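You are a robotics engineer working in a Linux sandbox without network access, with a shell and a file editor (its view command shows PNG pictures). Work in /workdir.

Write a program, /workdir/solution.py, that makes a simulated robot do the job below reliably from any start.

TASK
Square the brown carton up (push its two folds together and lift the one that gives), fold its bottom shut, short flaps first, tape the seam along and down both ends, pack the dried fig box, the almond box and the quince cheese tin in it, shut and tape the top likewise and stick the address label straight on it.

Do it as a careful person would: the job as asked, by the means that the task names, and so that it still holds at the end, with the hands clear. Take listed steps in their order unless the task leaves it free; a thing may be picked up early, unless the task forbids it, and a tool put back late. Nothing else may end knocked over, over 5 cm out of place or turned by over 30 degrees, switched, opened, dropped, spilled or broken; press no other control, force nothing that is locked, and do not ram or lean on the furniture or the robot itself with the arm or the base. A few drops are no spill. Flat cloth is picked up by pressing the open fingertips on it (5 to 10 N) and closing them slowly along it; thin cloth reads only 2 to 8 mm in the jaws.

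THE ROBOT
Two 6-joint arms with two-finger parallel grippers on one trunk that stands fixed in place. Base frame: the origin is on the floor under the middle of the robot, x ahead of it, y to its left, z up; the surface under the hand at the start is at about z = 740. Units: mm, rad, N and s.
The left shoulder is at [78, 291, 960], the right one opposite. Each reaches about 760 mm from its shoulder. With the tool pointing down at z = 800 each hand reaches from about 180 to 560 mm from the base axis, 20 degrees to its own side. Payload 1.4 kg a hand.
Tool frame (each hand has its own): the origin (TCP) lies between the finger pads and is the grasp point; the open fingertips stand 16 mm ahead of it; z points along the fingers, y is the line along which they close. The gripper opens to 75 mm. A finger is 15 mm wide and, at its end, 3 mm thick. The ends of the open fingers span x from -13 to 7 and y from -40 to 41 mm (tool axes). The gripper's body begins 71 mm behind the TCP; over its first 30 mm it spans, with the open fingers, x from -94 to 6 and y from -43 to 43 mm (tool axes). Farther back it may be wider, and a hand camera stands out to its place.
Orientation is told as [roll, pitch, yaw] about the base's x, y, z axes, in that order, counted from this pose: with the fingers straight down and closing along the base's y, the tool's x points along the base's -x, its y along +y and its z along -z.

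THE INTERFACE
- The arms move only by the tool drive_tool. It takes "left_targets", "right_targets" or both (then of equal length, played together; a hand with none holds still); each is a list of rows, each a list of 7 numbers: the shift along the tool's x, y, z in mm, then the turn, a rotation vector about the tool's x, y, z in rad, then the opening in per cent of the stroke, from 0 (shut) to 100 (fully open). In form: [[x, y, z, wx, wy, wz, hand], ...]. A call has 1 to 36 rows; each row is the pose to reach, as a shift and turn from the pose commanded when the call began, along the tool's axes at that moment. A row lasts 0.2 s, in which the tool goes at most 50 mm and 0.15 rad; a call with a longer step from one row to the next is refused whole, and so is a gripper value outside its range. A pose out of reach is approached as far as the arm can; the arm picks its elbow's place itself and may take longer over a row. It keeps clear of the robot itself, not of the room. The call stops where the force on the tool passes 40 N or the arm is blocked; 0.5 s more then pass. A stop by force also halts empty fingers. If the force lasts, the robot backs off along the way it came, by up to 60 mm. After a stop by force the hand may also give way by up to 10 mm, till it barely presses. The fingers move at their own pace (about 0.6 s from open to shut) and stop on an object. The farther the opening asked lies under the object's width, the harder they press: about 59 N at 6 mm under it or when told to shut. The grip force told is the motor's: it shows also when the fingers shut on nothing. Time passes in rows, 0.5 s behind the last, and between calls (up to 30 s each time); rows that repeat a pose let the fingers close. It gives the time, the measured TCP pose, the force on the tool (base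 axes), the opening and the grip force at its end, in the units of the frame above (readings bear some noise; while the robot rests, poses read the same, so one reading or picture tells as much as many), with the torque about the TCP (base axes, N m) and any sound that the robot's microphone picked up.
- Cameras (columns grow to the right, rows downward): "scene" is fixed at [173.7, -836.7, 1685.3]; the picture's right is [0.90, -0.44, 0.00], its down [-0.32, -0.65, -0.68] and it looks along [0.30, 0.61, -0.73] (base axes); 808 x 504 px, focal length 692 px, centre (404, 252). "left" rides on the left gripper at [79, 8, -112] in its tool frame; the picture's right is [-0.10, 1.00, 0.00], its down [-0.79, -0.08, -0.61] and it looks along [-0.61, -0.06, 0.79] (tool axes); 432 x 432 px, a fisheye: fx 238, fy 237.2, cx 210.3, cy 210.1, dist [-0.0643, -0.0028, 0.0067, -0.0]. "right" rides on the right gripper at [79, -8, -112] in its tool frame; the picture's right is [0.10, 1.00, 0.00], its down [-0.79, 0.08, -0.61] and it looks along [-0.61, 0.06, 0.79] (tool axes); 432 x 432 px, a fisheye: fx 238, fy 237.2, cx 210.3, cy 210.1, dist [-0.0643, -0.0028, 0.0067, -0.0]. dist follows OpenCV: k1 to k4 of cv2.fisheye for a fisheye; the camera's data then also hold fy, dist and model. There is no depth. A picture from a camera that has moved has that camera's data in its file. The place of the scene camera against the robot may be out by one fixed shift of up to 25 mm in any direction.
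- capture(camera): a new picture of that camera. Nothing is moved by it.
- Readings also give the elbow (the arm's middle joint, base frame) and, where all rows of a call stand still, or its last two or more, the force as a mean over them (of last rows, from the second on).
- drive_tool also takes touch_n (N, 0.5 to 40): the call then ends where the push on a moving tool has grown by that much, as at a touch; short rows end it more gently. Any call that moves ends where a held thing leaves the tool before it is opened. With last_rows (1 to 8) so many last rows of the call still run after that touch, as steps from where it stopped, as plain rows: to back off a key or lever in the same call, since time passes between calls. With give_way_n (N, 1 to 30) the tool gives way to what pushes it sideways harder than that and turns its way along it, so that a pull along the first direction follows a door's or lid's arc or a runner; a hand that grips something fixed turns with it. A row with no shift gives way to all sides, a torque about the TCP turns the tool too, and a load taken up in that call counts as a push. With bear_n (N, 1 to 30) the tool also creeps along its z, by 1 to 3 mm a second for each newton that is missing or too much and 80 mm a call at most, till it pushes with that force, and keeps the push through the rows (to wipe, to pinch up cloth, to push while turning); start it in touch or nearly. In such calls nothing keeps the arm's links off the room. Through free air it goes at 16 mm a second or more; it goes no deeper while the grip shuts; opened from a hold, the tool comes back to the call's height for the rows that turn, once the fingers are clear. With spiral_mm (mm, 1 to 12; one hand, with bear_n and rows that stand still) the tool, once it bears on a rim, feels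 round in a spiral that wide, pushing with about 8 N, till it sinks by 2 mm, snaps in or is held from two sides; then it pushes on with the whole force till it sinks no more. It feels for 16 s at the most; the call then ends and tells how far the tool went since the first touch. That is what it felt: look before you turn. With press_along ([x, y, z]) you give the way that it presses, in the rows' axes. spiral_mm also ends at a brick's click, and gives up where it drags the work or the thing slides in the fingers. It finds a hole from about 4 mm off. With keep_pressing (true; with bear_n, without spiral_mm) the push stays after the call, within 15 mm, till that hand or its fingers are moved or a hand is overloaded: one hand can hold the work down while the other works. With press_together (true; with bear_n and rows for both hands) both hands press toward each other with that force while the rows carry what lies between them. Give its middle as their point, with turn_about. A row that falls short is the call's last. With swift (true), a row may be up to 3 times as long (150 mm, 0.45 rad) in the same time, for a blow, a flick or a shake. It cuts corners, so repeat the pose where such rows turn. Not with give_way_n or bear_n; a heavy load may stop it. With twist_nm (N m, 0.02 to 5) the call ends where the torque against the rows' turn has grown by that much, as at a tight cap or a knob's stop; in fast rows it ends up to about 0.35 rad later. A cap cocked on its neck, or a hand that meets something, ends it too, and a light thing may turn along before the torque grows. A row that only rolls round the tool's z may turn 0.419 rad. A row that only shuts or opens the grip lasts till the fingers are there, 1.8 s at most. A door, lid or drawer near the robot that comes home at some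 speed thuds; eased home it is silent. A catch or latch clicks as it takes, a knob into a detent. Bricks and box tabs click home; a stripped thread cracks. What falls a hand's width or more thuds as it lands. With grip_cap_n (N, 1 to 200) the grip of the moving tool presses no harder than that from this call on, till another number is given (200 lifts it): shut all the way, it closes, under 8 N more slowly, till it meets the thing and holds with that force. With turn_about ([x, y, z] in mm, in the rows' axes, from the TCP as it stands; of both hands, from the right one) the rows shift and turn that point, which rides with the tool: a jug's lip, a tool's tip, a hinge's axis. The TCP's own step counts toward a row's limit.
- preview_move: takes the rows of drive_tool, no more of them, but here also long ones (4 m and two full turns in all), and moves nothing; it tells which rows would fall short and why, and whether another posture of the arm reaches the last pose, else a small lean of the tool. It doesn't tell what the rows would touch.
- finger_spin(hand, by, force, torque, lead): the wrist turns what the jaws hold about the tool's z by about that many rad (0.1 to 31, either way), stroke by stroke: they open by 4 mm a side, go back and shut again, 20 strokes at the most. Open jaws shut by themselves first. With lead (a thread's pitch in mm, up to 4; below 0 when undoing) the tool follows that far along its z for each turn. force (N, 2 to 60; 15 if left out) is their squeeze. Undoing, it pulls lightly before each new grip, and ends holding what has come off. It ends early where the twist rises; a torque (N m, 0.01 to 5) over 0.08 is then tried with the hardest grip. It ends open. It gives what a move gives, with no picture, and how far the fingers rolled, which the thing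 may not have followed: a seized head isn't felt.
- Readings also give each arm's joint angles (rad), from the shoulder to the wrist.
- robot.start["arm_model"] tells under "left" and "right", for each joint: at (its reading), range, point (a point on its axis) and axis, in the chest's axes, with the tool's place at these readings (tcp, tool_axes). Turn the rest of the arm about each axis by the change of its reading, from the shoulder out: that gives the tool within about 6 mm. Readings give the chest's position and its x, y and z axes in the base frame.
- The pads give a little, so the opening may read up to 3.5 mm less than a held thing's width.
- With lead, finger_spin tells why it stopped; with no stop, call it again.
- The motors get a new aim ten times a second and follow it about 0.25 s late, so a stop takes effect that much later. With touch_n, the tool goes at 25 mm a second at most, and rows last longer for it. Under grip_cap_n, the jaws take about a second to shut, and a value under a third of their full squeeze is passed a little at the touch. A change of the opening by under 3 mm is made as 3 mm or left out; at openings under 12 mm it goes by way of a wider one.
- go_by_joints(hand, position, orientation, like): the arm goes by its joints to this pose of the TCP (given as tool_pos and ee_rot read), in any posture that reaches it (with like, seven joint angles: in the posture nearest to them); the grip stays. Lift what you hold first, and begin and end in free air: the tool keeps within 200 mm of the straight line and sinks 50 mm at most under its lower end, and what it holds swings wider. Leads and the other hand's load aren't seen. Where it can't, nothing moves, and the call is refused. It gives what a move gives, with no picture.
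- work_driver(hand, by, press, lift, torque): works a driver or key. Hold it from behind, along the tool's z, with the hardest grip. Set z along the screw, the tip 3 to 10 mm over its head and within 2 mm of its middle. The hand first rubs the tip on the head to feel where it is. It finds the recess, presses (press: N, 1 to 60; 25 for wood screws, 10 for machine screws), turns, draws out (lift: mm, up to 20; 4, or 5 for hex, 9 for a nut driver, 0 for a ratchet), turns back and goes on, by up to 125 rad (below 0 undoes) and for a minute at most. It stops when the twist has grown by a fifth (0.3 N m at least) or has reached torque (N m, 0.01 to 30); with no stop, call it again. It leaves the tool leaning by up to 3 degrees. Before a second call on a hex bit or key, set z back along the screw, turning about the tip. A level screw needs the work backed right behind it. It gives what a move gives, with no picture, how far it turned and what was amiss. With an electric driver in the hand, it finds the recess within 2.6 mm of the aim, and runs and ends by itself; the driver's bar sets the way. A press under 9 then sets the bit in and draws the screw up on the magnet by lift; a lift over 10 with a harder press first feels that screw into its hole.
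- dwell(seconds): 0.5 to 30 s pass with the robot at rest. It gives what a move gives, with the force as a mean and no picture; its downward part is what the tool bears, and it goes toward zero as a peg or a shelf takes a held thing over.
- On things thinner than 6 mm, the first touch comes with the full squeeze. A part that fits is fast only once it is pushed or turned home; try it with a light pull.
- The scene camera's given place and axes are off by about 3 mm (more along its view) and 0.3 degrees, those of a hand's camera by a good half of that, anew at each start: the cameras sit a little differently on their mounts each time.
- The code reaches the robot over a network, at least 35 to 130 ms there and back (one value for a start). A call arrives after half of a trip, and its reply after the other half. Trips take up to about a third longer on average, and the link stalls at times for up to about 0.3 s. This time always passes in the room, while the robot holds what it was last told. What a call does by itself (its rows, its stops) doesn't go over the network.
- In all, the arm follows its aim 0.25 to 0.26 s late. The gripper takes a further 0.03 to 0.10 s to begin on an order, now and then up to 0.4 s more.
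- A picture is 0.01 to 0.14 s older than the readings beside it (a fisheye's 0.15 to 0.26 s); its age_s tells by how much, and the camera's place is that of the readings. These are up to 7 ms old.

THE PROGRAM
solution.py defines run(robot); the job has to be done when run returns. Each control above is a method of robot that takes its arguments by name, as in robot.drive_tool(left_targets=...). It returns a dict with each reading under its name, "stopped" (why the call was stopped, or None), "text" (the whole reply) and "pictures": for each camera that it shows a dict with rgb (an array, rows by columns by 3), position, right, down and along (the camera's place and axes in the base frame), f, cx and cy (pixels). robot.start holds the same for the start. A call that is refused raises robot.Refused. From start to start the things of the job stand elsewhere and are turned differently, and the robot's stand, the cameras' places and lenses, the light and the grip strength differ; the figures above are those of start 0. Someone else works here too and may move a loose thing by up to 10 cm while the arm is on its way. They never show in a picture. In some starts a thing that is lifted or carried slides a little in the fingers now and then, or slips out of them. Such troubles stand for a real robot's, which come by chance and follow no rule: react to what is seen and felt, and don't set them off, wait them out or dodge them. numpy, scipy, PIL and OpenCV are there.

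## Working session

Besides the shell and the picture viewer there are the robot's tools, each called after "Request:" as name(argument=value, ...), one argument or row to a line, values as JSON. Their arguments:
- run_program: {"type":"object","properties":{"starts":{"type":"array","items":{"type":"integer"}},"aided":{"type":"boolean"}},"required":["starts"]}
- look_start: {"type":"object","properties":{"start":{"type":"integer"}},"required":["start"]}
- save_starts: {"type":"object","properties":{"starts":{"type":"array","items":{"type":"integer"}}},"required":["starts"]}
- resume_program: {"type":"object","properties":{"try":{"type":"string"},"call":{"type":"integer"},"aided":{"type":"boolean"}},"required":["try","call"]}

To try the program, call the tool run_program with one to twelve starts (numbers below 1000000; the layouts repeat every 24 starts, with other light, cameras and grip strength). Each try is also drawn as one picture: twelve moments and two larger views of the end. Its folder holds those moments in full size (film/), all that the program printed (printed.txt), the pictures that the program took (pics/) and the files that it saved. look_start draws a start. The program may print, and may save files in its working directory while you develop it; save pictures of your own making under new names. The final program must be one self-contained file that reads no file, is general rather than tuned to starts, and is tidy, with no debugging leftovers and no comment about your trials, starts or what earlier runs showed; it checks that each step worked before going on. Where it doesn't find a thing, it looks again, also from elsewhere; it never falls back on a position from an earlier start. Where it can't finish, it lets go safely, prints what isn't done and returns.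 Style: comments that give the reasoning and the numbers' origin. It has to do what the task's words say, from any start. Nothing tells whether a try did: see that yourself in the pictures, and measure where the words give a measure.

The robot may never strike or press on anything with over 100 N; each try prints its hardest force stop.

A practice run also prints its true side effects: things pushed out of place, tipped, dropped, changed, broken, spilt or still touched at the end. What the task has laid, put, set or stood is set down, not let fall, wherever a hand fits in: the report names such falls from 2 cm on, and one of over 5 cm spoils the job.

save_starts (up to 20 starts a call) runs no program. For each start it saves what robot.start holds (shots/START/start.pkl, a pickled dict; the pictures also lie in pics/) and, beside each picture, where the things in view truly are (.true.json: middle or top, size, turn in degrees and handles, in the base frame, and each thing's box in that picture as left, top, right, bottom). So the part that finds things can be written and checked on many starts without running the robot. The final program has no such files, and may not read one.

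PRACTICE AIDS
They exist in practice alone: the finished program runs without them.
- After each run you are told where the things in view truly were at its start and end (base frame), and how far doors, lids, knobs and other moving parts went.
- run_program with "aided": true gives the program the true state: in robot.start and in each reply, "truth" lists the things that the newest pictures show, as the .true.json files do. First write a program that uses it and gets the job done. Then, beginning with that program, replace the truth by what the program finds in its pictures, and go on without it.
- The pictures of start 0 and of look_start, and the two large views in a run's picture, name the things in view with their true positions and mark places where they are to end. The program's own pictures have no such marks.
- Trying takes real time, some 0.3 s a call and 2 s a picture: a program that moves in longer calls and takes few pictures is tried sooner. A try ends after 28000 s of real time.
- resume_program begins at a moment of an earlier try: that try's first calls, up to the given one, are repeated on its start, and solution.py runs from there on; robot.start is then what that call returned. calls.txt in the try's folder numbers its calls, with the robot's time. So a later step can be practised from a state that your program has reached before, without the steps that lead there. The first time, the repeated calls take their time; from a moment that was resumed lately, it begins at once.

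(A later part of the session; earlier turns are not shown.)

Request:
run_program(
  starts=[149,163,240,241,242,243,244,245,246,247,248,249],
  aided=false,
)

```text
start 149: the program ran to its end; ended at 1764 s after 799 calls; force stops 0; side effects: none; picture: runs/093_start149/film.png
truly, at the start (base frame, mm): brown carton middle [493.0, -60.0, 742.0], turned -59.0 degrees; dried fig box middle [426.0, 212.0, 758.0], turned -62.0 degrees; brown carton inside top [451.0, -86.0, 818.0], turned -59.0 degrees; almond box middle [483.0, 339.0, 757.0], turned 179.0 degrees; quince cheese tin middle [409.0, -233.0, 762.0], turned -91.0 degrees; address label middle [651.0, 280.0, 815.0], turned -85.0 degrees; brown carton left bottom flap middle [401.0, -81.0, 748.0], turned to 0.0 degrees (shut 90.0, open 0.0); brown carton front bottom flap middle [413.0, -109.0, 742.0], turned to 0.0 degrees (shut 90.0, open 0.0); brown carton left wall middle [478.0, -34.0, 748.0], turned to 2.0 degrees (shut 90.0, open 0.0); brown carton back bottom flap middle [492.0, -237.0, 751.0], turned to 0.0 degrees (shut 90.0, open 0.0); brown carton left top flap middle [555.0, 12.0, 748.0], turned to 0.0 degrees (shut 90.0, open 0.0); brown carton right bottom flap middle [511.0, -261.0, 744.0], turned to -0.0 degrees (shut 90.0, open 0.0); brown carton front top flap middle [574.0, -11.0, 742.0], turned to 0.0 degrees (shut 90.0, open 0.0); brown carton back wall middle [572.0, -188.0, 751.0], turned to 178.0 degrees (shut 90.0, open 0.0); brown carton back top flap middle [652.0, -139.0, 751.0], turned to 0.0 degrees (shut 90.0, open 0.0)
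truly, at the end (base frame, mm): brown carton middle [534.0, -96.0, 797.0], turned -88.0 degrees; address label middle [489.0, -95.0, 855.0], turned -179.0 degrees; brown carton right top flap middle [458.0, -171.0, 847.0], turned to 93.1 degrees (shut 90.0, open 0.0); brown carton right wall middle [460.0, -209.0, 797.0], turned to 87.4 degrees (shut 90.0, open 0.0); brown carton back top flap middle [419.0, -106.0, 853.0], turned to 90.2 degrees (shut 90.0, open 0.0); brown carton back wall middle [380.0, -107.0, 797.0], turned to 92.6 degrees (shut 90.0, open 0.0); brown carton front top flap middle [496.0, -98.0, 853.0], turned to 90.2 degrees (shut 90.0, open 0.0); brown carton left top flap middle [457.0, -33.0, 846.0], turned to 94.6 degrees (shut 90.0, open 0.0); brown carton left wall middle [454.0, 5.0, 797.0], turned to 87.4 degrees (shut 90.0, open 0.0); red tape gun middle [642.0, -371.0, 769.0], turned -13.0 degrees; label feeder middle [677.0, 283.0, 777.0], turned -85.0 degrees
truly, parts that move: brown carton left bottom flap turns from 90 (shut) to 0 (open) degrees: 0 at the start, 0 to 154.7 on the way, 89.7 at the end; brown carton front bottom flap turns from 90 (shut) to 0 (open) degrees: 0 at the start, -1.4 to 90.4 on the way, 90 at the end; brown carton left wall turns from 90 (shut) to 0 (open) degrees: 2 at the start, 2 to 134.1 on the way, 87.4 at the end; brown carton back bottom flap turns from 90 (shut) to 0 (open) degrees: 0 at the start, -15.6 to 90.4 on the way, 90 at the end; brown carton left top flap turns from 90 (shut) to 0 (open) degrees: 0 at the start, -0.1 to 155.7 on the way, 94.6 at the end; brown carton right bottom flap turns from 90 (shut) to 0 (open) degrees: -0 at the start, -0.1 to 155.5 on the way, 89.7 at the end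; brown carton front top flap turns from 90 (shut) to 0 (open) degrees: 0 at the start, -2.2 to 90.4 on the way, 90.2 at the end; brown carton back wall turns from 90 (shut) to 0 (open) degrees: 178 at the start, 45.9 to 178 on the way, 92.6 at the end
The parcel is packed, taped and labelled.

start 163: the program ran to its end; ended at 1750 s after 802 calls; force stops 0; side effects: none; picture: runs/093_start163/film.png
truly, at the start (base frame, mm): dried fig box middle [418.0, 212.0, 758.0], turned 166.0 degrees; brown carton inside top [445.0, 37.0, 818.0], turned -108.0 degrees; almond box middle [384.0, 415.0, 757.0], turned -108.0 degrees; quince cheese tin middle [392.0, -241.0, 762.0], turned -82.0 degrees; address label middle [575.0, 279.0, 815.0], turned -104.0 degrees; brown carton back bottom flap middle [358.0, -93.0, 751.0], turned to 0.0 degrees (shut 90.0, open 0.0); brown carton right bottom flap middle [353.0, -123.0, 744.0], turned to -0.0 degrees (shut 90.0, open 0.0); brown carton back wall middle [447.0, -121.0, 751.0], turned to 178.0 degrees (shut 90.0, open 0.0); brown carton right wall middle [438.0, -150.0, 744.0], turned to 2.0 degrees (shut 90.0, open 0.0); brown carton left bottom flap middle [416.0, 78.0, 748.0], turned to 0.0 degrees (shut 90.0, open 0.0); brown carton front bottom flap middle [403.0, 50.0, 742.0], turned to 0.0 degrees (shut 90.0, open 0.0); brown carton back top flap middle [537.0, -149.0, 751.0], turned to 0.0 degrees (shut 90.0, open 0.0); brown carton right top flap middle [524.0, -177.0, 744.0], turned to -0.0 degrees (shut 90.0, open 0.0); brown carton left wall middle [502.0, 51.0, 748.0], turned to 2.0 degrees (shut 90.0, open 0.0); label feeder middle [601.0, 273.0, 777.0], turned -104.0 degrees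; brown carton front top flap middle [582.0, -6.0, 742.0], turned to 0.0 degrees (shut 90.0, open 0.0)
truly, at the end (base frame, mm): brown carton middle [544.0, -95.0, 797.0], turned -86.0 degrees; address label middle [498.0, -97.0, 855.0], turned -176.0 degrees; brown carton right top flap middle [471.0, -170.0, 848.0], turned to 92.4 degrees (shut 90.0, open 0.0); brown carton right wall middle [474.0, -208.0, 797.0], turned to 88.5 degrees (shut 90.0, open 0.0); brown carton back top flap middle [429.0, -106.0, 853.0], turned to 90.2 degrees (shut 90.0, open 0.0); brown carton back wall middle [391.0, -108.0, 797.0], turned to 91.5 degrees (shut 90.0, open 0.0); brown carton front top flap middle [506.0, -97.0, 853.0], turned to 90.3 degrees (shut 90.0, open 0.0); red tape gun middle [558.0, -383.0, 769.0], turned 24.0 degrees; brown carton left top flap middle [464.0, -33.0, 846.0], turned to 94.2 degrees (shut 90.0, open 0.0); label feeder middle [601.0, 273.0, 777.0], turned -104.0 degrees; brown carton left wall middle [460.0, 5.0, 797.0], turned to 88.5 degrees (shut 90.0, open 0.0)
truly, parts that move: brown carton back bottom flap turns from 90 (shut) to 0 (open) degrees: 0 at the start, -19.3 to 90.4 on the way, 90 at the end; brown carton right bottom flap turns from 90 (shut) to 0 (open) degrees: -0 at the start, -0.1 to 152.5 on the way, 89.7 at the end; brown carton back wall turns from 90 (shut) to 0 (open) degrees: 178 at the start, 45.4 to 178 on the way, 91.5 at the end; brown carton right wall turns from 90 (shut) to 0 (open) degrees: 2 at the start, 2 to 134.6 on the way, 88.5 at the end; brown carton left bottom flap turns from 90 (shut) to 0 (open) degrees: 0 at the start, -0.1 to 157.6 on the way, 89.7 at the end; brown carton front bottom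 flap turns from 90 (shut) to 0 (open) degrees: 0 at the start, -1.2 to 90.5 on the way, 90 at the end; brown carton back top flap turns from 90 (shut) to 0 (open) degrees: 0 at the start, -1.3 to 90.4 on the way, 90.2 at the end; brown carton right top flap turns from 90 (shut) to 0 (open) degrees: -0 at the start, -0 to 152.4 on the way, 92.4 at the end
The parcel is packed, taped and labelled.

start 240: the program ran to its end; ended at 1792 s after 805 calls; force stops 0; side effects: none; picture: runs/093_start240/film.png
truly, at the start (base frame, mm): dried fig box middle [366.0, 179.0, 758.0], turned -112.0 degrees; brown carton inside top [440.0, -5.0, 818.0], turned -90.0 degrees; almond box middle [435.0, 340.0, 757.0], turned -50.0 degrees; quince cheese tin middle [385.0, -335.0, 762.0], turned -90.0 degrees; address label middle [595.0, 250.0, 815.0], turned -90.0 degrees; brown carton left bottom flap middle [400.0, 25.0, 748.0], turned to 0.0 degrees (shut 90.0, open 0.0); brown carton front bottom flap middle [396.0, -5.0, 742.0], turned to 0.0 degrees (shut 90.0, open 0.0); brown carton back bottom flap middle [396.0, -155.0, 751.0], turned to 0.0 degrees (shut 90.0, open 0.0); brown carton right bottom flap middle [400.0, -185.0, 744.0], turned to -0.0 degrees (shut 90.0, open 0.0); brown carton left wall middle [490.0, 25.0, 748.0], turned to 2.0 degrees (shut 90.0, open 0.0); brown carton back wall middle [490.0, -155.0, 751.0], turned to 178.0 degrees (shut 90.0, open 0.0); brown carton right wall middle [490.0, -185.0, 744.0], turned to 2.0 degrees (shut 90.0, open 0.0); brown carton left top flap middle [580.0, 25.0, 748.0], turned to 0.0 degrees (shut 90.0, open 0.0); label feeder middle [621.0, 250.0, 777.0], turned -90.0 degrees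; brown carton front top flap middle [584.0, -5.0, 742.0], turned to 0.0 degrees (shut 90.0, open 0.0); brown carton back top flap middle [584.0, -155.0, 751.0], turned to 0.0 degrees (shut 90.0, open 0.0)
truly, at the end (base frame, mm): brown carton middle [538.0, -104.0, 797.0], turned -87.0 degrees; address label middle [494.0, -102.0, 855.0], turned -177.0 degrees; brown carton right top flap middle [464.0, -179.0, 848.0], turned to 92.4 degrees (shut 90.0, open 0.0); brown carton right wall middle [467.0, -217.0, 797.0], turned to 88.2 degrees (shut 90.0, open 0.0); brown carton back top flap middle [423.0, -114.0, 853.0], turned to 90.1 degrees (shut 90.0, open 0.0); brown carton back wall middle [385.0, -117.0, 797.0], turned to 91.8 degrees (shut 90.0, open 0.0); brown carton front top flap middle [500.0, -106.0, 853.0], turned to 90.2 degrees (shut 90.0, open 0.0); red tape gun middle [512.0, -415.0, 769.0], turned 10.0 degrees; brown carton left top flap middle [459.0, -41.0, 849.0], turned to 89.9 degrees (shut 90.0, open 0.0); label feeder middle [621.0, 250.0, 777.0], turned -90.0 degrees; brown carton left wall middle [455.0, -3.0, 797.0], turned to 88.2 degrees (shut 90.0, open 0.0)
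truly, parts that move: brown carton left bottom flap turns from 90 (shut) to 0 (open) degrees: 0 at the start, 0 to 156.2 on the way, 89.7 at the end; brown carton front bottom flap turns from 90 (shut) to 0 (open) degrees: 0 at the start, -1.8 to 90.5 on the way, 90 at the end; brown carton back bottom flap turns from 90 (shut) to 0 (open) degrees: 0 at the start, -18.9 to 90.5 on the way, 90 at the end; brown carton right bottom flap turns from 90 (shut) to 0 (open) degrees: -0 at the start, -0 to 155.7 on the way, 89.7 at the end; brown carton left wall turns from 90 (shut) to 0 (open) degrees: 2 at the start, 2 to 135 on the way, 88.2 at the end; brown carton back wall turns from 90 (shut) to 0 (open) degrees: 178 at the start, 45 to 178 on the way, 91.8 at the end; brown carton right wall turns from 90 (shut) to 0 (open) degrees: 2 at the start, 2 to 135 on the way, 88.2 at the end; brown carton left top flap turns from 90 (shut) to 0 (open) degrees: 0 at the start, 0 to 155.2 on the way, 89.9 at the end
The parcel is packed, taped and labelled.

start 241: the program ran to its end; ended at 1662 s after 740 calls; force stops 0; side effects: none; picture: runs/093_start241/film.png
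truly, at the start (base frame, mm): brown carton middle [390.0, -7.0, 742.0], turned -80.0 degrees; dried fig box middle [284.0, 257.0, 758.0], turned 46.0 degrees; brown carton inside top [341.0, -16.0, 818.0], turned -80.0 degrees; almond box middle [436.0, 194.0, 757.0], turned 87.0 degrees; quince cheese tin middle [252.0, -309.0, 762.0], turned -74.0 degrees; address label middle [530.0, 266.0, 815.0], turned -76.0 degrees; brown carton left wall middle [385.0, 23.0, 748.0], turned to 2.0 degrees (shut 90.0, open 0.0); brown carton left top flap middle [473.0, 39.0, 748.0], turned to 0.0 degrees (shut 90.0, open 0.0); brown carton left bottom flap middle [296.0, 7.0, 748.0], turned to 0.0 degrees (shut 90.0, open 0.0); brown carton back bottom flap middle [324.0, -171.0, 751.0], turned to 0.0 degrees (shut 90.0, open 0.0); label feeder middle [555.0, 273.0, 777.0], turned -76.0 degrees; brown carton front bottom flap middle [297.0, -23.0, 742.0], turned to 0.0 degrees (shut 90.0, open 0.0); brown carton right bottom flap middle [333.0, -200.0, 744.0], turned to -0.0 degrees (shut 90.0, open 0.0); brown carton front top flap middle [482.0, 10.0, 742.0], turned to 0.0 degrees (shut 90.0, open 0.0); brown carton back wall middle [416.0, -154.0, 751.0], turned to 178.0 degrees (shut 90.0, open 0.0); brown carton right wall middle [421.0, -184.0, 744.0], turned to 2.0 degrees (shut 90.0, open 0.0)
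truly, at the end (base frame, mm): brown carton middle [558.0, -108.0, 797.0], turned -87.0 degrees; address label middle [509.0, -111.0, 855.0], turned -178.0 degrees; brown carton right top flap middle [484.0, -184.0, 848.0], turned to 92.3 degrees (shut 90.0, open 0.0); red tape gun middle [449.0, -353.0, 769.0], turned 25.0 degrees; brown carton right wall middle [487.0, -222.0, 797.0], turned to 88.0 degrees (shut 90.0, open 0.0); brown carton back top flap middle [443.0, -120.0, 853.0], turned to 90.2 degrees (shut 90.0, open 0.0); brown carton back wall middle [405.0, -122.0, 797.0], turned to 92.0 degrees (shut 90.0, open 0.0); label feeder middle [555.0, 273.0, 777.0], turned -76.0 degrees; brown carton front top flap middle [520.0, -111.0, 853.0], turned to 90.3 degrees (shut 90.0, open 0.0); brown carton left top flap middle [479.0, -46.0, 846.0], turned to 94.1 degrees (shut 90.0, open 0.0); brown carton left wall middle [475.0, -8.0, 797.0], turned to 88.0 degrees (shut 90.0, open 0.0)
truly, parts that move: brown carton left wall turns from 90 (shut) to 0 (open) degrees: 2 at the start, 2 to 134.1 on the way, 88 at the end; brown carton left top flap turns from 90 (shut) to 0 (open) degrees: 0 at the start, 0 to 154.8 on the way, 94.1 at the end; brown carton left bottom flap turns from 90 (shut) to 0 (open) degrees: 0 at the start, 0 to 154.5 on the way, 89.7 at the end; brown carton back bottom flap turns from 90 (shut) to 0 (open) degrees: 0 at the start, -18.8 to 90.5 on the way, 90 at the end; brown carton front bottom flap turns from 90 (shut) to 0 (open) degrees: 0 at the start, -1.2 to 90.4 on the way, 90 at the end; brown carton right bottom flap turns from 90 (shut) to 0 (open) degrees: -0 at the start, -0 to 154.4 on the way, 89.7 at the end; brown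 carton front top flap turns from 90 (shut) to 0 (open) degrees: 0 at the start, -2.7 to 90.5 on the way, 90.3 at the end; brown carton back wall turns from 90 (shut) to 0 (open) degrees: 178 at the start, 45.9 to 178 on the way, 92 at the end
The parcel is packed, taped and labelled.

start 242: the program ran to its end; ended at 1855 s after 826 calls; force stops 0; side effects: none; picture: runs/093_start242/film.png
truly, at the start (base frame, mm): brown carton middle [409.0, -38.0, 742.0], turned -28.0 degrees; dried fig box middle [365.0, 202.0, 758.0], turned -120.0 degrees; brown carton inside top [386.0, -81.0, 818.0], turned -28.0 degrees; almond box middle [463.0, 255.0, 757.0], turned 82.0 degrees; quince cheese tin middle [413.0, -243.0, 762.0], turned -103.0 degrees; address label middle [550.0, 263.0, 815.0], turned -94.0 degrees; brown carton left bottom flap middle [340.0, -102.0, 748.0], turned to 0.0 degrees (shut 90.0, open 0.0); brown carton front bottom flap middle [365.0, -120.0, 742.0], turned to 0.0 degrees (shut 90.0, open 0.0); brown carton left wall middle [383.0, -23.0, 748.0], turned to 2.0 degrees (shut 90.0, open 0.0); brown carton left top flap middle [426.0, 56.0, 748.0], turned to 0.0 degrees (shut 90.0, open 0.0); brown carton front top flap middle [454.0, 45.0, 742.0], turned to 0.0 degrees (shut 90.0, open 0.0); brown carton back bottom flap middle [497.0, -191.0, 751.0], turned to 0.0 degrees (shut 90.0, open 0.0); label feeder middle [575.0, 262.0, 777.0], turned -94.0 degrees; brown carton back wall middle [541.0, -109.0, 751.0], turned to 178.0 degrees (shut 90.0, open 0.0); brown carton right bottom flap middle [525.0, -202.0, 744.0], turned to -0.0 degrees (shut 90.0, open 0.0); brown carton back top flap middle [586.0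, -26.0, 751.0], turned to 0.0 degrees (shut 90.0, open 0.0)
truly, at the end (base frame, mm): brown carton middle [525.0, -99.0, 797.0], turned -87.0 degrees; address label middle [481.0, -102.0, 855.0], turned -177.0 degrees; brown carton right top flap middle [451.0, -175.0, 848.0], turned to 92.4 degrees (shut 90.0, open 0.0); brown carton right wall middle [455.0, -213.0, 797.0], turned to 87.6 degrees (shut 90.0, open 0.0); brown carton back top flap middle [411.0, -111.0, 853.0], turned to 90.2 degrees (shut 90.0, open 0.0); brown carton back wall middle [372.0, -114.0, 797.0], turned to 92.4 degrees (shut 90.0, open 0.0); red tape gun middle [482.0, -409.0, 769.0], turned 10.0 degrees; brown carton front top flap middle [487.0, -101.0, 853.0], turned to 90.2 degrees (shut 90.0, open 0.0); label feeder middle [575.0, 262.0, 777.0], turned -94.0 degrees; brown carton left top flap middle [447.0, -37.0, 846.0], turned to 95.3 degrees (shut 90.0, open 0.0); brown carton left wall middle [443.0, 0.0, 797.0], turned to 87.6 degrees (shut 90.0, open 0.0)
truly, parts that move: brown carton left bottom flap turns from 90 (shut) to 0 (open) degrees: 0 at the start, -0.2 to 154.4 on the way, 89.7 at the end; brown carton front bottom flap turns from 90 (shut) to 0 (open) degrees: 0 at the start, -1.5 to 90.4 on the way, 90 at the end; brown carton left wall turns from 90 (shut) to 0 (open) degrees: 2 at the start, 2 to 135 on the way, 87.6 at the end; brown carton left top flap turns from 90 (shut) to 0 (open) degrees: 0 at the start, 0 to 157.1 on the way, 95.3 at the end; brown carton front top flap turns from 90 (shut) to 0 (open) degrees: 0 at the start, -1.3 to 90.5 on the way, 90.2 at the end; brown carton back bottom flap turns from 90 (shut) to 0 (open) degrees: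 0 at the start, -18.8 to 90.5 on the way, 90 at the end; brown carton back wall turns from 90 (shut) to 0 (open) degrees: 178 at the start, 45 to 178 on the way, 92.4 at the end; brown carton right bottom flap turns from 90 (shut) to 0 (open) degrees: -0 at the start, -0 to 157.3 on the way, 89.7 at the end
The parcel is packed, taped and labelled.

start 243: the program ran to its end; ended at 1787 s after 788 calls; force stops 0; side effects: none; picture: runs/093_start243/film.png
truly, at the start (base frame, mm): brown carton middle [482.0, -81.0, 742.0], turned -108.0 degrees; dried fig box middle [381.0, 88.0, 758.0], turned -175.0 degrees; brown carton inside top [435.0, -66.0, 818.0], turned -108.0 degrees; almond box middle [359.0, 218.0, 757.0], turned 131.0 degrees; quince cheese tin middle [338.0, -350.0, 762.0], turned -105.0 degrees; address label middle [485.0, 229.0, 815.0], turned -59.0 degrees; brown carton left bottom flap middle [405.0, -25.0, 748.0], turned to 0.0 degrees (shut 90.0, open 0.0); brown carton front bottom flap middle [393.0, -52.0, 742.0], turned to 0.0 degrees (shut 90.0, open 0.0); label feeder middle [508.0, 243.0, 777.0], turned -59.0 degrees; brown carton back bottom flap middle [347.0, -195.0, 751.0], turned to 0.0 degrees (shut 90.0, open 0.0); brown carton left wall middle [491.0, -53.0, 748.0], turned to 2.0 degrees (shut 90.0, open 0.0); brown carton back wall middle [436.0, -224.0, 751.0], turned to 178.0 degrees (shut 90.0, open 0.0); brown carton left top flap middle [577.0, -80.0, 748.0], turned to 0.0 degrees (shut 90.0, open 0.0); brown carton front top flap middle [571.0, -110.0, 742.0], turned to 0.0 degrees (shut 90.0, open 0.0); brown carton back top flap middle [525.0, -253.0, 751.0], turned to 0.0 degrees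 (shut 90.0, open 0.0)
truly, at the end (base frame, mm): brown carton middle [521.0, -100.0, 797.0], turned -86.0 degrees; address label middle [475.0, -97.0, 855.0], turned -177.0 degrees; brown carton right wall middle [451.0, -215.0, 797.0], turned to 87.5 degrees (shut 90.0, open 0.0); brown carton back top flap middle [406.0, -114.0, 853.0], turned to 90.2 degrees (shut 90.0, open 0.0); brown carton back wall middle [368.0, -116.0, 797.0], turned to 92.5 degrees (shut 90.0, open 0.0); label feeder middle [508.0, 243.0, 777.0], turned -59.0 degrees; brown carton front top flap middle [483.0, -103.0, 853.0], turned to 90.2 degrees (shut 90.0, open 0.0); brown carton left top flap middle [442.0, -40.0, 846.0], turned to 94.1 degrees (shut 90.0, open 0.0); red tape gun middle [508.0, -512.0, 769.0], turned 25.0 degrees; brown carton left wall middle [438.0, -2.0, 797.0], turned to 87.5 degrees (shut 90.0, open 0.0)
truly, parts that move: brown carton left bottom flap turns from 90 (shut) to 0 (open) degrees: 0 at the start, -0.2 to 154.1 on the way, 89.7 at the end; brown carton front bottom flap turns from 90 (shut) to 0 (open) degrees: 0 at the start, -2 to 90.4 on the way, 90 at the end; brown carton back bottom flap turns from 90 (shut) to 0 (open) degrees: 0 at the start, -19.1 to 90.5 on the way, 90 at the end; brown carton left wall turns from 90 (shut) to 0 (open) degrees: 2 at the start, 2 to 134.2 on the way, 87.5 at the end; brown carton back wall turns from 90 (shut) to 0 (open) degrees: 178 at the start, 45.8 to 178 on the way, 92.5 at the end; brown carton left top flap turns from 90 (shut) to 0 (open) degrees: 0 at the start, -0.2 to 154.9 on the way, 94.1 at the end; brown carton front top flap turns from 90 (shut) to 0 (open) degrees: 0 at the start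, -2.3 to 90.4 on the way, 90.2 at the end; brown carton back top flap turns from 90 (shut) to 0 (open) degrees: 0 at the start, 0 to 90.4 on the way, 90.2 at the end
The parcel is packed, taped and labelled.

start 244: the program ran to its end; ended at 1727 s after 753 calls; force stops 0; side effects: none; picture: runs/093_start244/film.png
truly, at the start (base frame, mm): brown carton middle [393.0, -6.0, 742.0], turned -105.0 degrees; dried fig box middle [434.0, 231.0, 758.0], turned 115.0 degrees; brown carton inside top [345.0, 7.0, 818.0], turned -105.0 degrees; almond box middle [365.0, 349.0, 757.0], turned 23.0 degrees; quince cheese tin middle [297.0, -309.0, 762.0], turned -113.0 degrees; address label middle [571.0, 267.0, 815.0], turned -70.0 degrees; brown carton back bottom flap middle [264.0, -127.0, 751.0], turned to 0.0 degrees (shut 90.0, open 0.0); brown carton right bottom flap middle [260.0, -157.0, 744.0], turned to -0.0 degrees (shut 90.0, open 0.0); brown carton back wall middle [355.0, -151.0, 751.0], turned to 178.0 degrees (shut 90.0, open 0.0); brown carton front bottom flap middle [302.0, 18.0, 742.0], turned to 0.0 degrees (shut 90.0, open 0.0); brown carton right wall middle [347.0, -180.0, 744.0], turned to 2.0 degrees (shut 90.0, open 0.0); brown carton left bottom flap middle [314.0, 46.0, 748.0], turned to 0.0 degrees (shut 90.0, open 0.0); brown carton left wall middle [401.0, 23.0, 748.0], turned to 2.0 degrees (shut 90.0, open 0.0); brown carton back top flap middle [446.0, -175.0, 751.0], turned to 0.0 degrees (shut 90.0, open 0.0); brown carton right top flap middle [434.0, -203.0, 744.0], turned to -0.0 degrees (shut 90.0, open 0.0); brown carton front top flap middle [484.0, -30.0, 742.0], turned to 0.0 degrees (shut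 90.0, open 0.0)
truly, at the end (base frame, mm): brown carton middle [553.0, -94.0, 797.0], turned -86.0 degrees; address label middle [508.0, -99.0, 855.0], turned -177.0 degrees; brown carton right top flap middle [480.0, -171.0, 848.0], turned to 92.4 degrees (shut 90.0, open 0.0); brown carton right wall middle [484.0, -209.0, 797.0], turned to 87.4 degrees (shut 90.0, open 0.0); brown carton back top flap middle [438.0, -109.0, 853.0], turned to 90.2 degrees (shut 90.0, open 0.0); brown carton back wall middle [400.0, -111.0, 797.0], turned to 92.6 degrees (shut 90.0, open 0.0); red tape gun middle [505.0, -376.0, 769.0], turned -4.0 degrees; brown carton front top flap middle [515.0, -97.0, 853.0], turned to 90.2 degrees (shut 90.0, open 0.0); brown carton left top flap middle [473.0, -34.0, 847.0], turned to 93.3 degrees (shut 90.0, open 0.0); label feeder middle [596.0, 276.0, 777.0], turned -70.0 degrees; brown carton left wall middle [469.0, 4.0, 797.0], turned to 87.4 degrees (shut 90.0, open 0.0)
truly, parts that move: brown carton back bottom flap turns from 90 (shut) to 0 (open) degrees: 0 at the start, -19.8 to 90.4 on the way, 90 at the end; brown carton right bottom flap turns from 90 (shut) to 0 (open) degrees: -0 at the start, -0 to 153.1 on the way, 89.7 at the end; brown carton back wall turns from 90 (shut) to 0 (open) degrees: 178 at the start, 45 to 178 on the way, 92.6 at the end; brown carton front bottom flap turns from 90 (shut) to 0 (open) degrees: 0 at the start, -1.6 to 90.5 on the way, 90 at the end; brown carton right wall turns from 90 (shut) to 0 (open) degrees: 2 at the start, 2 to 135 on the way, 87.4 at the end; brown carton left bottom flap turns from 90 (shut) to 0 (open) degrees: 0 at the start, -0.4 to 155.4 on the way, 89.7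 at the end; brown carton left wall turns from 90 (shut) to 0 (open) degrees: 2 at the start, 2 to 135 on the way, 87.4 at the end; brown carton back top flap turns from 90 (shut) to 0 (open) degrees: 0 at the start, -0.3 to 90.4 on the way, 90.2 at the end
The parcel is packed, taped and labelled.

start 245: the program ran to its end; ended at 1766 s after 805 calls; force stops 0; side effects: none; picture: runs/093_start245/film.png
truly, at the start (base frame, mm): brown carton middle [493.0, -60.0, 742.0], turned -59.0 degrees; dried fig box middle [426.0, 212.0, 758.0], turned -62.0 degrees; brown carton inside top [451.0, -86.0, 818.0], turned -59.0 degrees; almond box middle [483.0, 339.0, 757.0], turned 179.0 degrees; quince cheese tin middle [409.0, -233.0, 762.0], turned -91.0 degrees; address label middle [651.0, 280.0, 815.0], turned -85.0 degrees; brown carton left bottom flap middle [401.0, -81.0, 748.0], turned to 0.0 degrees (shut 90.0, open 0.0); brown carton front bottom flap middle [413.0, -109.0, 742.0], turned to 0.0 degrees (shut 90.0, open 0.0); brown carton back bottom flap middle [492.0, -237.0, 751.0], turned to 0.0 degrees (shut 90.0, open 0.0); brown carton left wall middle [478.0, -34.0, 748.0], turned to 2.0 degrees (shut 90.0, open 0.0); brown carton back wall middle [572.0, -188.0, 751.0], turned to 178.0 degrees (shut 90.0, open 0.0); brown carton left top flap middle [555.0, 12.0, 748.0], turned to 0.0 degrees (shut 90.0, open 0.0); brown carton front top flap middle [574.0, -11.0, 742.0], turned to 0.0 degrees (shut 90.0, open 0.0); brown carton back top flap middle [652.0, -139.0, 751.0], turned to 0.0 degrees (shut 90.0, open 0.0); red tape gun middle [651.0, -373.0, 769.0], turned -13.0 degrees
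truly, at the end (base frame, mm): brown carton middle [530.0, -106.0, 797.0], turned -87.0 degrees; address label middle [483.0, -105.0, 855.0], turned -179.0 degrees; brown carton right wall middle [458.0, -218.0, 797.0], turned to 89.1 degrees (shut 90.0, open 0.0); brown carton back top flap middle [415.0, -114.0, 853.0], turned to 90.2 degrees (shut 90.0, open 0.0); brown carton back wall middle [377.0, -115.0, 797.0], turned to 90.9 degrees (shut 90.0, open 0.0); brown carton front top flap middle [492.0, -108.0, 853.0], turned to 90.4 degrees (shut 90.0, open 0.0); brown carton left top flap middle [451.0, -42.0, 846.0], turned to 95.0 degrees (shut 90.0, open 0.0); brown carton left wall middle [448.0, -4.0, 797.0], turned to 89.1 degrees (shut 90.0, open 0.0); red tape gun middle [645.0, -370.0, 769.0], turned -13.0 degrees; label feeder middle [677.0, 283.0, 777.0], turned -85.0 degrees
truly, parts that move: brown carton left bottom flap turns from 90 (shut) to 0 (open) degrees: 0 at the start, 0 to 153.9 on the way, 89.7 at the end; brown carton front bottom flap turns from 90 (shut) to 0 (open) degrees: 0 at the start, -2 to 90.5 on the way, 90 at the end; brown carton back bottom flap turns from 90 (shut) to 0 (open) degrees: 0 at the start, -16.4 to 90.5 on the way, 90 at the end; brown carton left wall turns from 90 (shut) to 0 (open) degrees: 2 at the start, 2 to 134.7 on the way, 89.1 at the end; brown carton back wall turns from 90 (shut) to 0 (open) degrees: 178 at the start, 45.3 to 178 on the way, 90.9 at the end; brown carton left top flap turns from 90 (shut) to 0 (open) degrees: 0 at the start, 0 to 156.6 on the way, 95 at the end; brown carton front top flap turns from 90 (shut) to 0 (open) degrees: 0 at the start, -2.1 to 90.6 on the way, 90.4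 at the end; brown carton back top flap turns from 90 (shut) to 0 (open) degrees: 0 at the start, 0 to 90.5 on the way, 90.2 at the end
The parcel is packed, taped and labelled.

start 246: the program ran to its end; ended at 1780 s after 805 calls; force stops 0; side effects: none; picture: runs/093_start246/film.png
truly, at the start (base frame, mm): brown carton middle [490.0, -55.0, 742.0], turned -90.0 degrees; dried fig box middle [353.0, 113.0, 758.0], turned -84.0 degrees; brown carton inside top [440.0, -55.0, 818.0], turned -90.0 degrees; almond box middle [417.0, 288.0, 757.0], turned -80.0 degrees; quince cheese tin middle [385.0, -385.0, 762.0], turned -90.0 degrees; address label middle [595.0, 200.0, 815.0], turned -90.0 degrees; brown carton back bottom flap middle [396.0, -205.0, 751.0], turned to 0.0 degrees (shut 90.0, open 0.0); brown carton right bottom flap middle [400.0, -235.0, 744.0], turned to -0.0 degrees (shut 90.0, open 0.0); brown carton front bottom flap middle [396.0, -55.0, 742.0], turned to 0.0 degrees (shut 90.0, open 0.0); brown carton back wall middle [490.0, -205.0, 751.0], turned to 178.0 degrees (shut 90.0, open 0.0); brown carton left bottom flap middle [400.0, -25.0, 748.0], turned to 0.0 degrees (shut 90.0, open 0.0); brown carton right wall middle [490.0, -235.0, 744.0], turned to 2.0 degrees (shut 90.0, open 0.0); brown carton left wall middle [490.0, -25.0, 748.0], turned to 2.0 degrees (shut 90.0, open 0.0); brown carton back top flap middle [584.0, -205.0, 751.0], turned to 0.0 degrees (shut 90.0, open 0.0); brown carton right top flap middle [580.0, -235.0, 744.0], turned to -0.0 degrees (shut 90.0, open 0.0); brown carton front top flap middle [584.0, -55.0, 742.0], turned to 0.0 degrees (shut 90.0, open 0.0)
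truly, at the end (base frame, mm): brown carton middle [529.0, -99.0, 797.0], turned -87.0 degrees; address label middle [481.0, -103.0, 855.0], turned -177.0 degrees; brown carton right top flap middle [455.0, -175.0, 848.0], turned to 92.4 degrees (shut 90.0, open 0.0); brown carton right wall middle [458.0, -213.0, 797.0], turned to 87.7 degrees (shut 90.0, open 0.0); brown carton back top flap middle [414.0, -111.0, 853.0], turned to 90.2 degrees (shut 90.0, open 0.0); brown carton back wall middle [376.0, -114.0, 797.0], turned to 92.3 degrees (shut 90.0, open 0.0); brown carton front top flap middle [491.0, -101.0, 853.0], turned to 90.3 degrees (shut 90.0, open 0.0); red tape gun middle [524.0, -468.0, 769.0], turned 10.0 degrees; brown carton left top flap middle [450.0, -38.0, 847.0], turned to 93.7 degrees (shut 90.0, open 0.0); label feeder middle [621.0, 200.0, 777.0], turned -90.0 degrees; brown carton left wall middle [446.0, 0.0, 797.0], turned to 87.7 degrees (shut 90.0, open 0.0)
truly, parts that move: brown carton back bottom flap turns from 90 (shut) to 0 (open) degrees: 0 at the start, -16.3 to 90.5 on the way, 90 at the end; brown carton right bottom flap turns from 90 (shut) to 0 (open) degrees: -0 at the start, -0 to 157.9 on the way, 89.7 at the end; brown carton front bottom flap turns from 90 (shut) to 0 (open) degrees: 0 at the start, -1.2 to 90.5 on the way, 90 at the end; brown carton back wall turns from 90 (shut) to 0 (open) degrees: 178 at the start, 45.3 to 178 on the way, 92.3 at the end; brown carton left bottom flap turns from 90 (shut) to 0 (open) degrees: 0 at the start, 0 to 154.2 on the way, 89.7 at the end; brown carton right wall turns from 90 (shut) to 0 (open) degrees: 2 at the start, 2 to 134.7 on the way, 87.7 at the end; brown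 carton left wall turns from 90 (shut) to 0 (open) degrees: 2 at the start, 2 to 134.7 on the way, 87.7 at the end; brown carton back top flap turns from 90 (shut) to 0 (open) degrees: 0 at the start, -1 to 90.4 on the way, 90.2 at the end
The parcel is packed, taped and labelled.

start 247: the program ran to its end; ended at 1719 s after 746 calls; force stops 0; side effects: none; picture: runs/093_start247/film.png
truly, at the start (base frame, mm): dried fig box middle [354.0, 251.0, 758.0], turned -103.0 degrees; brown carton inside top [377.0, 29.0, 818.0], turned -96.0 degrees; almond box middle [325.0, 393.0, 757.0], turned -41.0 degrees; quince cheese tin middle [342.0, -250.0, 762.0], turned -82.0 degrees; address label middle [542.0, 302.0, 815.0], turned -115.0 degrees; brown carton back bottom flap middle [317.0, -116.0, 751.0], turned to 0.0 degrees (shut 90.0, open 0.0); brown carton front bottom flap middle [333.0, 33.0, 742.0], turned to 0.0 degrees (shut 90.0, open 0.0); brown carton left bottom flap middle [340.0, 63.0, 748.0], turned to 0.0 degrees (shut 90.0, open 0.0); brown carton right bottom flap middle [318.0, -146.0, 744.0], turned to -0.0 degrees (shut 90.0, open 0.0); brown carton back wall middle [411.0, -126.0, 751.0], turned to 178.0 degrees (shut 90.0, open 0.0); brown carton left wall middle [429.0, 54.0, 748.0], turned to 2.0 degrees (shut 90.0, open 0.0); brown carton right wall middle [407.0, -156.0, 744.0], turned to 2.0 degrees (shut 90.0, open 0.0); brown carton back top flap middle [504.0, -135.0, 751.0], turned to 0.0 degrees (shut 90.0, open 0.0); brown carton front top flap middle [519.0, 14.0, 742.0], turned to 0.0 degrees (shut 90.0, open 0.0); brown carton left top flap middle [519.0, 44.0, 748.0], turned to 0.0 degrees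 (shut 90.0, open 0.0); brown carton right top flap middle [497.0, -165.0, 744.0], turned to -0.0 degrees (shut 90.0, open 0.0)
truly, at the end (base frame, mm): brown carton middle [538.0, -103.0, 797.0], turned -87.0 degrees; address label middle [495.0, -106.0, 855.0], turned -176.0 degrees; brown carton right top flap middle [464.0, -179.0, 848.0], turned to 92.4 degrees (shut 90.0, open 0.0); brown carton right wall middle [468.0, -217.0, 797.0], turned to 87.9 degrees (shut 90.0, open 0.0); brown carton back top flap middle [423.0, -115.0, 853.0], turned to 90.2 degrees (shut 90.0, open 0.0); brown carton back wall middle [385.0, -117.0, 797.0], turned to 92.1 degrees (shut 90.0, open 0.0); brown carton front top flap middle [500.0, -106.0, 853.0], turned to 90.2 degrees (shut 90.0, open 0.0); label feeder middle [565.0, 291.0, 777.0], turned -115.0 degrees; red tape gun middle [556.0, -372.0, 769.0], turned 4.0 degrees; brown carton left top flap middle [459.0, -42.0, 847.0], turned to 93.9 degrees (shut 90.0, open 0.0); brown carton left wall middle [455.0, -4.0, 797.0], turned to 87.9 degrees (shut 90.0, open 0.0)
truly, parts that move: brown carton back bottom flap turns from 90 (shut) to 0 (open) degrees: 0 at the start, -19.7 to 90.5 on the way, 90 at the end; brown carton front bottom flap turns from 90 (shut) to 0 (open) degrees: 0 at the start, -1.4 to 90.4 on the way, 90 at the end; brown carton left bottom flap turns from 90 (shut) to 0 (open) degrees: 0 at the start, -0.1 to 155.2 on the way, 89.7 at the end; brown carton right bottom flap turns from 90 (shut) to 0 (open) degrees: -0 at the start, -0 to 157 on the way, 89.7 at the end; brown carton back wall turns from 90 (shut) to 0 (open) degrees: 178 at the start, 45 to 178 on the way, 92.1 at the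 end; brown carton left wall turns from 90 (shut) to 0 (open) degrees: 2 at the start, 2 to 135 on the way, 87.9 at the end; brown carton right wall turns from 90 (shut) to 0 (open) degrees: 2 at the start, 2 to 135 on the way, 87.9 at the end; brown carton back top flap turns from 90 (shut) to 0 (open) degrees: 0 at the start, -0.5 to 90.4 on the way, 90.2 at the end
The parcel is packed, taped and labelled.

start 248: the program ran to its end; ended at 1720 s after 773 calls; force stops 0; side effects: none; picture: runs/093_start248/film.png
truly, at the start (base frame, mm): dried fig box middle [466.0, 405.0, 758.0], turned -166.0 degrees; brown carton inside top [440.0, 45.0, 818.0], turned -90.0 degrees; almond box middle [386.0, 232.0, 757.0], turned -84.0 degrees; quince cheese tin middle [385.0, -285.0, 762.0], turned -90.0 degrees; address label middle [595.0, 300.0, 815.0], turned -90.0 degrees; brown carton left bottom flap middle [400.0, 75.0, 748.0], turned to 0.0 degrees (shut 90.0, open 0.0); brown carton back bottom flap middle [396.0, -105.0, 751.0], turned to 0.0 degrees (shut 90.0, open 0.0); brown carton front bottom flap middle [396.0, 45.0, 742.0], turned to 0.0 degrees (shut 90.0, open 0.0); brown carton right bottom flap middle [400.0, -135.0, 744.0], turned to -0.0 degrees (shut 90.0, open 0.0); brown carton left wall middle [490.0, 75.0, 748.0], turned to 2.0 degrees (shut 90.0, open 0.0); brown carton back wall middle [490.0, -105.0, 751.0], turned to 178.0 degrees (shut 90.0, open 0.0); brown carton right wall middle [490.0, -135.0, 744.0], turned to 2.0 degrees (shut 90.0, open 0.0); brown carton left top flap middle [580.0, 75.0, 748.0], turned to 0.0 degrees (shut 90.0, open 0.0); label feeder middle [621.0, 300.0, 777.0], turned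 -90.0 degrees; brown carton front top flap middle [584.0, 45.0, 742.0], turned to 0.0 degrees (shut 90.0, open 0.0); brown carton back top flap middle [584.0, -105.0, 751.0], turned to 0.0 degrees (shut 90.0, open 0.0)
truly, at the end (base frame, mm): brown carton middle [535.0, -100.0, 797.0], turned -87.0 degrees; address label middle [488.0, -102.0, 855.0], turned -178.0 degrees; brown carton right top flap middle [460.0, -176.0, 848.0], turned to 92.3 degrees (shut 90.0, open 0.0); brown carton right wall middle [463.0, -214.0, 797.0], turned to 87.5 degrees (shut 90.0, open 0.0); brown carton back top flap middle [420.0, -113.0, 853.0], turned to 90.2 degrees (shut 90.0, open 0.0); brown carton back wall middle [381.0, -115.0, 797.0], turned to 92.5 degrees (shut 90.0, open 0.0); red tape gun middle [525.0, -370.0, 769.0], turned 10.0 degrees; brown carton front top flap middle [496.0, -102.0, 853.0], turned to 90.2 degrees (shut 90.0, open 0.0); brown carton left top flap middle [456.0, -39.0, 848.0], turned to 92.0 degrees (shut 90.0, open 0.0); label feeder middle [621.0, 300.0, 777.0], turned -90.0 degrees; brown carton left wall middle [452.0, -1.0, 797.0], turned to 87.5 degrees (shut 90.0, open 0.0)
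truly, parts that move: brown carton left bottom flap turns from 90 (shut) to 0 (open) degrees: 0 at the start, -0.1 to 155.5 on the way, 89.7 at the end; brown carton back bottom flap turns from 90 (shut) to 0 (open) degrees: 0 at the start, -13.6 to 90.4 on the way, 90 at the end; brown carton front bottom flap turns from 90 (shut) to 0 (open) degrees: 0 at the start, -1.3 to 90.4 on the way, 90 at the end; brown carton right bottom flap turns from 90 (shut) to 0 (open) degrees: -0 at the start, -0 to 155.5 on the way, 89.7 at the end; brown carton left wall turns from 90 (shut) to 0 (open) degrees: 2 at the start, 2 to 134.8 on the way, 87.5 at the end; brown carton back wall turns from 90 (shut) to 0 (open) degrees: 178 at the start, 45.2 to 178 on the way, 92.5 at the end; brown carton right wall turns from 90 (shut) to 0 (open) degrees: 2 at the start, 2 to 134.8 on the way, 87.5 at the end; brown carton left top flap turns from 90 (shut) to 0 (open) degrees: 0 at the start, -0.1 to 151.7 on the way, 92 at the end
The parcel is packed, taped and labelled.

start 249: the program ran to its end; ended at 1746 s after 762 calls; force stops 0; side effects: none; picture: runs/093_start249/film.png
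truly, at the start (base frame, mm): dried fig box middle [446.0, 145.0, 758.0], turned 178.0 degrees; brown carton inside top [410.0, -26.0, 818.0], turned -91.0 degrees; almond box middle [586.0, 146.0, 757.0], turned -34.0 degrees; quince cheese tin middle [350.0, -302.0, 762.0], turned -99.0 degrees; address label middle [593.0, 296.0, 815.0], turned -90.0 degrees; brown carton back bottom flap middle [365.0, -175.0, 751.0], turned to 0.0 degrees (shut 90.0, open 0.0); brown carton front bottom flap middle [366.0, -25.0, 742.0], turned to 0.0 degrees (shut 90.0, open 0.0); brown carton left bottom flap middle [370.0, 5.0, 748.0], turned to 0.0 degrees (shut 90.0, open 0.0); brown carton back wall middle [458.0, -176.0, 751.0], turned to 178.0 degrees (shut 90.0, open 0.0); brown carton left wall middle [460.0, 4.0, 748.0], turned to 2.0 degrees (shut 90.0, open 0.0); brown carton right wall middle [458.0, -207.0, 744.0], turned to 2.0 degrees (shut 90.0, open 0.0); brown carton back top flap middle [552.0, -177.0, 751.0], turned to 0.0 degrees (shut 90.0, open 0.0); brown carton front top flap middle [554.0, -27.0, 742.0], turned to 0.0 degrees (shut 90.0, open 0.0); brown carton left top flap middle [550.0, 3.0, 748.0], turned to 0.0 degrees (shut 90.0, open 0.0); brown carton right top flap middle [548.0, -207.0, 744.0], turned to -0.0 degrees (shut 90.0, open 0.0); label feeder middle [619.0, 296.0, 777.0], turned -90.0 degrees
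truly, at the end (base frame, mm): address label middle [491.0, -108.0, 855.0], turned -177.0 degrees; brown carton right wall middle [465.0, -218.0, 797.0], turned to 89.2 degrees (shut 90.0, open 0.0); brown carton back top flap middle [420.0, -114.0, 853.0], turned to 90.2 degrees (shut 90.0, open 0.0); brown carton back wall middle [382.0, -116.0, 797.0], turned to 90.8 degrees (shut 90.0, open 0.0); brown carton front top flap middle [497.0, -108.0, 853.0], turned to 90.3 degrees (shut 90.0, open 0.0); brown carton left top flap middle [455.0, -42.0, 848.0], turned to 91.6 degrees (shut 90.0, open 0.0); label feeder middle [619.0, 296.0, 777.0], turned -90.0 degrees; red tape gun middle [599.0, -391.0, 769.0], turned 24.0 degrees; brown carton left wall middle [452.0, -4.0, 797.0], turned to 89.2 degrees (shut 90.0, open 0.0)
truly, parts that move: brown carton back bottom flap turns from 90 (shut) to 0 (open) degrees: 0 at the start, -18.7 to 90.5 on the way, 90 at the end; brown carton front bottom flap turns from 90 (shut) to 0 (open) degrees: 0 at the start, -1.5 to 90.5 on the way, 90 at the end; brown carton left bottom flap turns from 90 (shut) to 0 (open) degrees: 0 at the start, -0.4 to 152.8 on the way, 89.7 at the end; brown carton back wall turns from 90 (shut) to 0 (open) degrees: 178 at the start, 45.3 to 178 on the way, 90.8 at the end; brown carton left wall turns from 90 (shut) to 0 (open) degrees: 2 at the start, 2 to 134.7 on the way, 89.2 at the end; brown carton right wall turns from 90 (shut) to 0 (open) degrees: 2 at the start, 2 to 134.7 on the way, 89.2 at the end; brown carton back top flap turns from 90 (shut) to 0 (open) degrees: 0 at the start, 0 to 90.5 on the way, 90.2 at the end; brown carton front top flap turns from 90 (shut) to 0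 (open) degrees: 0 at the start, -1.9 to 90.4 on the way, 90.3 at the end
The parcel is packed, taped and labelled.
```

View /workdir/runs/093_start249/film.png

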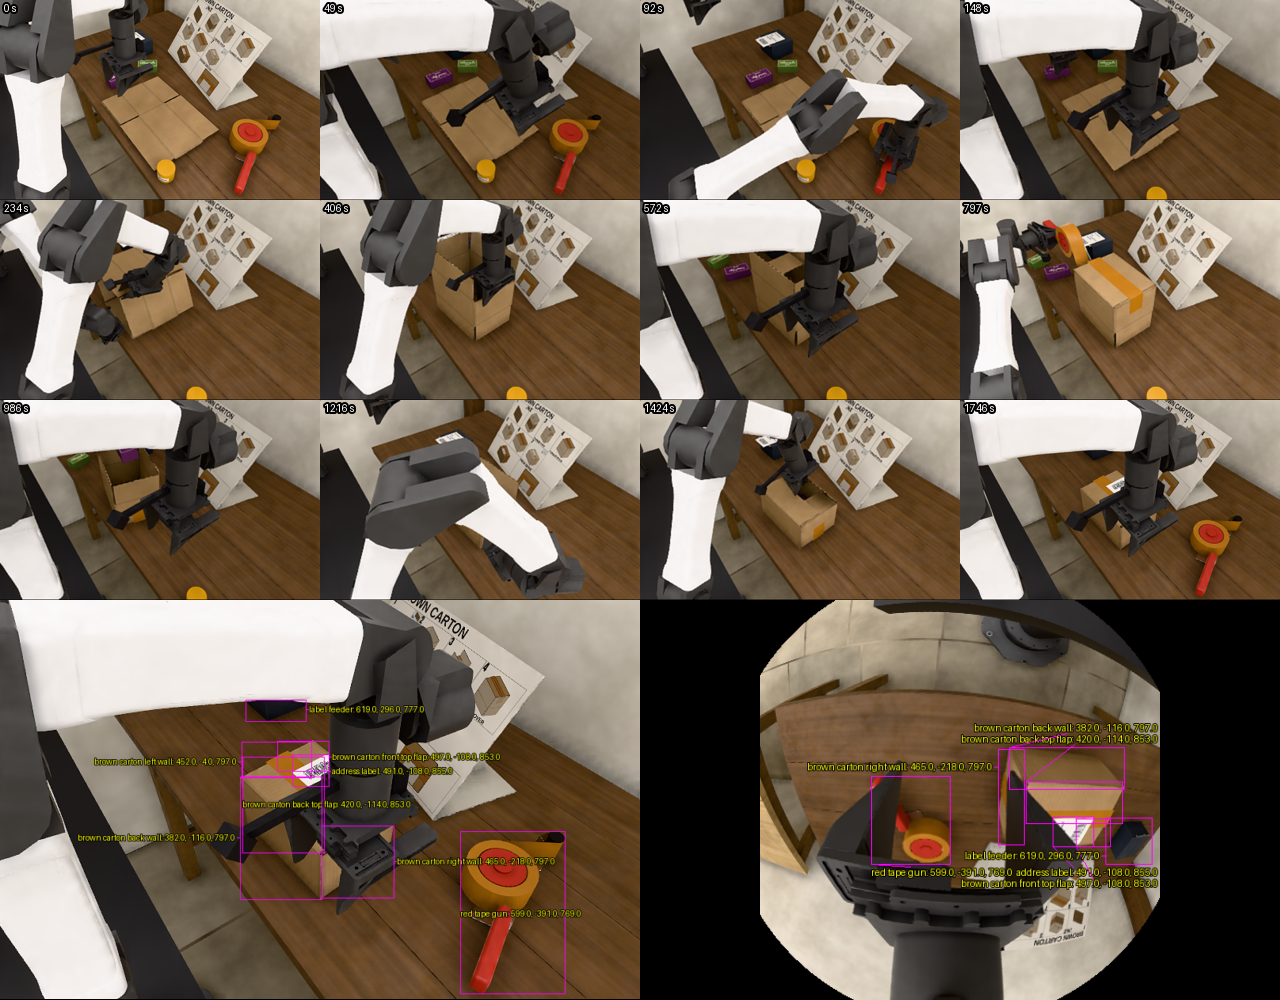

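```bash
cd /workdir; ls runs/093_start249 runs/093_start249/film; cat dev/ends.py; head -5 runs/093_start249/calls.txt | cut -c1-200; ls runs/093_start249/pics | grep png | wc -l
```

```text
runs/093_start249:
calls.txt
film
film.png
pics
printed.txt
solution.py

runs/093_start249/film:
00_0s.png
01_49s.png
02_92s.png
03_148s.png
04_234s.png
05_406s.png
06_572s.png
07_797s.png
08_986s.png
09_1216s.png
10_1424s.png
11_1746s.png
# ends.py side runs... : close-ups of the left (1) or right (-1) lid edge in each `taped`
exec(open('/workdir/dev/vis.py').read())
end=int(sys.argv[1]); ims=[]
for pat in sys.argv[2:]:
  for f in sorted(glob.glob(f'/workdir/runs/{pat}*/log.txt')):
    run=f.split('/')[-2]; d=load(run); L=open(f).read()
    for n in map(int,re.findall(r'^ *taped .*#(\d+)',L,re.M)):
        nxt=[int(x) for x in re.findall(r'^(?:tape |== mark \w+ call |tumble ).*?#?(\d+)(?: t=.*)?$',L,re.M)]
        stop=min([x for x in nxt if x>n] or [n+20]); P=[p for p in d['pics'] if n<p['n']<=min(stop,n+20)][1:]
        if len(P)<2: continue
        p=P[(end+1)//2]; pic=picture(p); c=refit(pic,Carton(**p['prior'])).carton; middle,S=seam(c)
        s,a=np.meshgrid(np.arange(-60,60,.5),np.arange(-50,50,.5),indexing='ij')
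        pts=middle+(end*(END+np.minimum(s,0)))[...,None]*S[0]+a[...,None]*S[1]-np.maximum(s,0)[...,None]*S[2]
        uv=pic.project(pts.reshape(-1,3)).reshape(*s.shape,2).astype(np.float32)
        im=cv2.remap(pic.data['rgb'],uv[...,0],uv[...,1],cv2.INTER_CUBIC)
        snap='S' if re.search(r'heard : .*snap',L[:L.index(f'#{n}\n')].rsplit('lay_tape',1)[1].split('tear_off')[0]) else ''
        cv2.putText(im,f'{run[9:]} #{n} {snap}',(4,18),0,.55,(255,255,255),2); ims.append(im)
sheet(ims,8)
1 2.1 s drive_tool
2 4.0 s drive_tool
3 5.1 s dwell
4 5.2 s capture
5 8.9 s drive_tool
114
```

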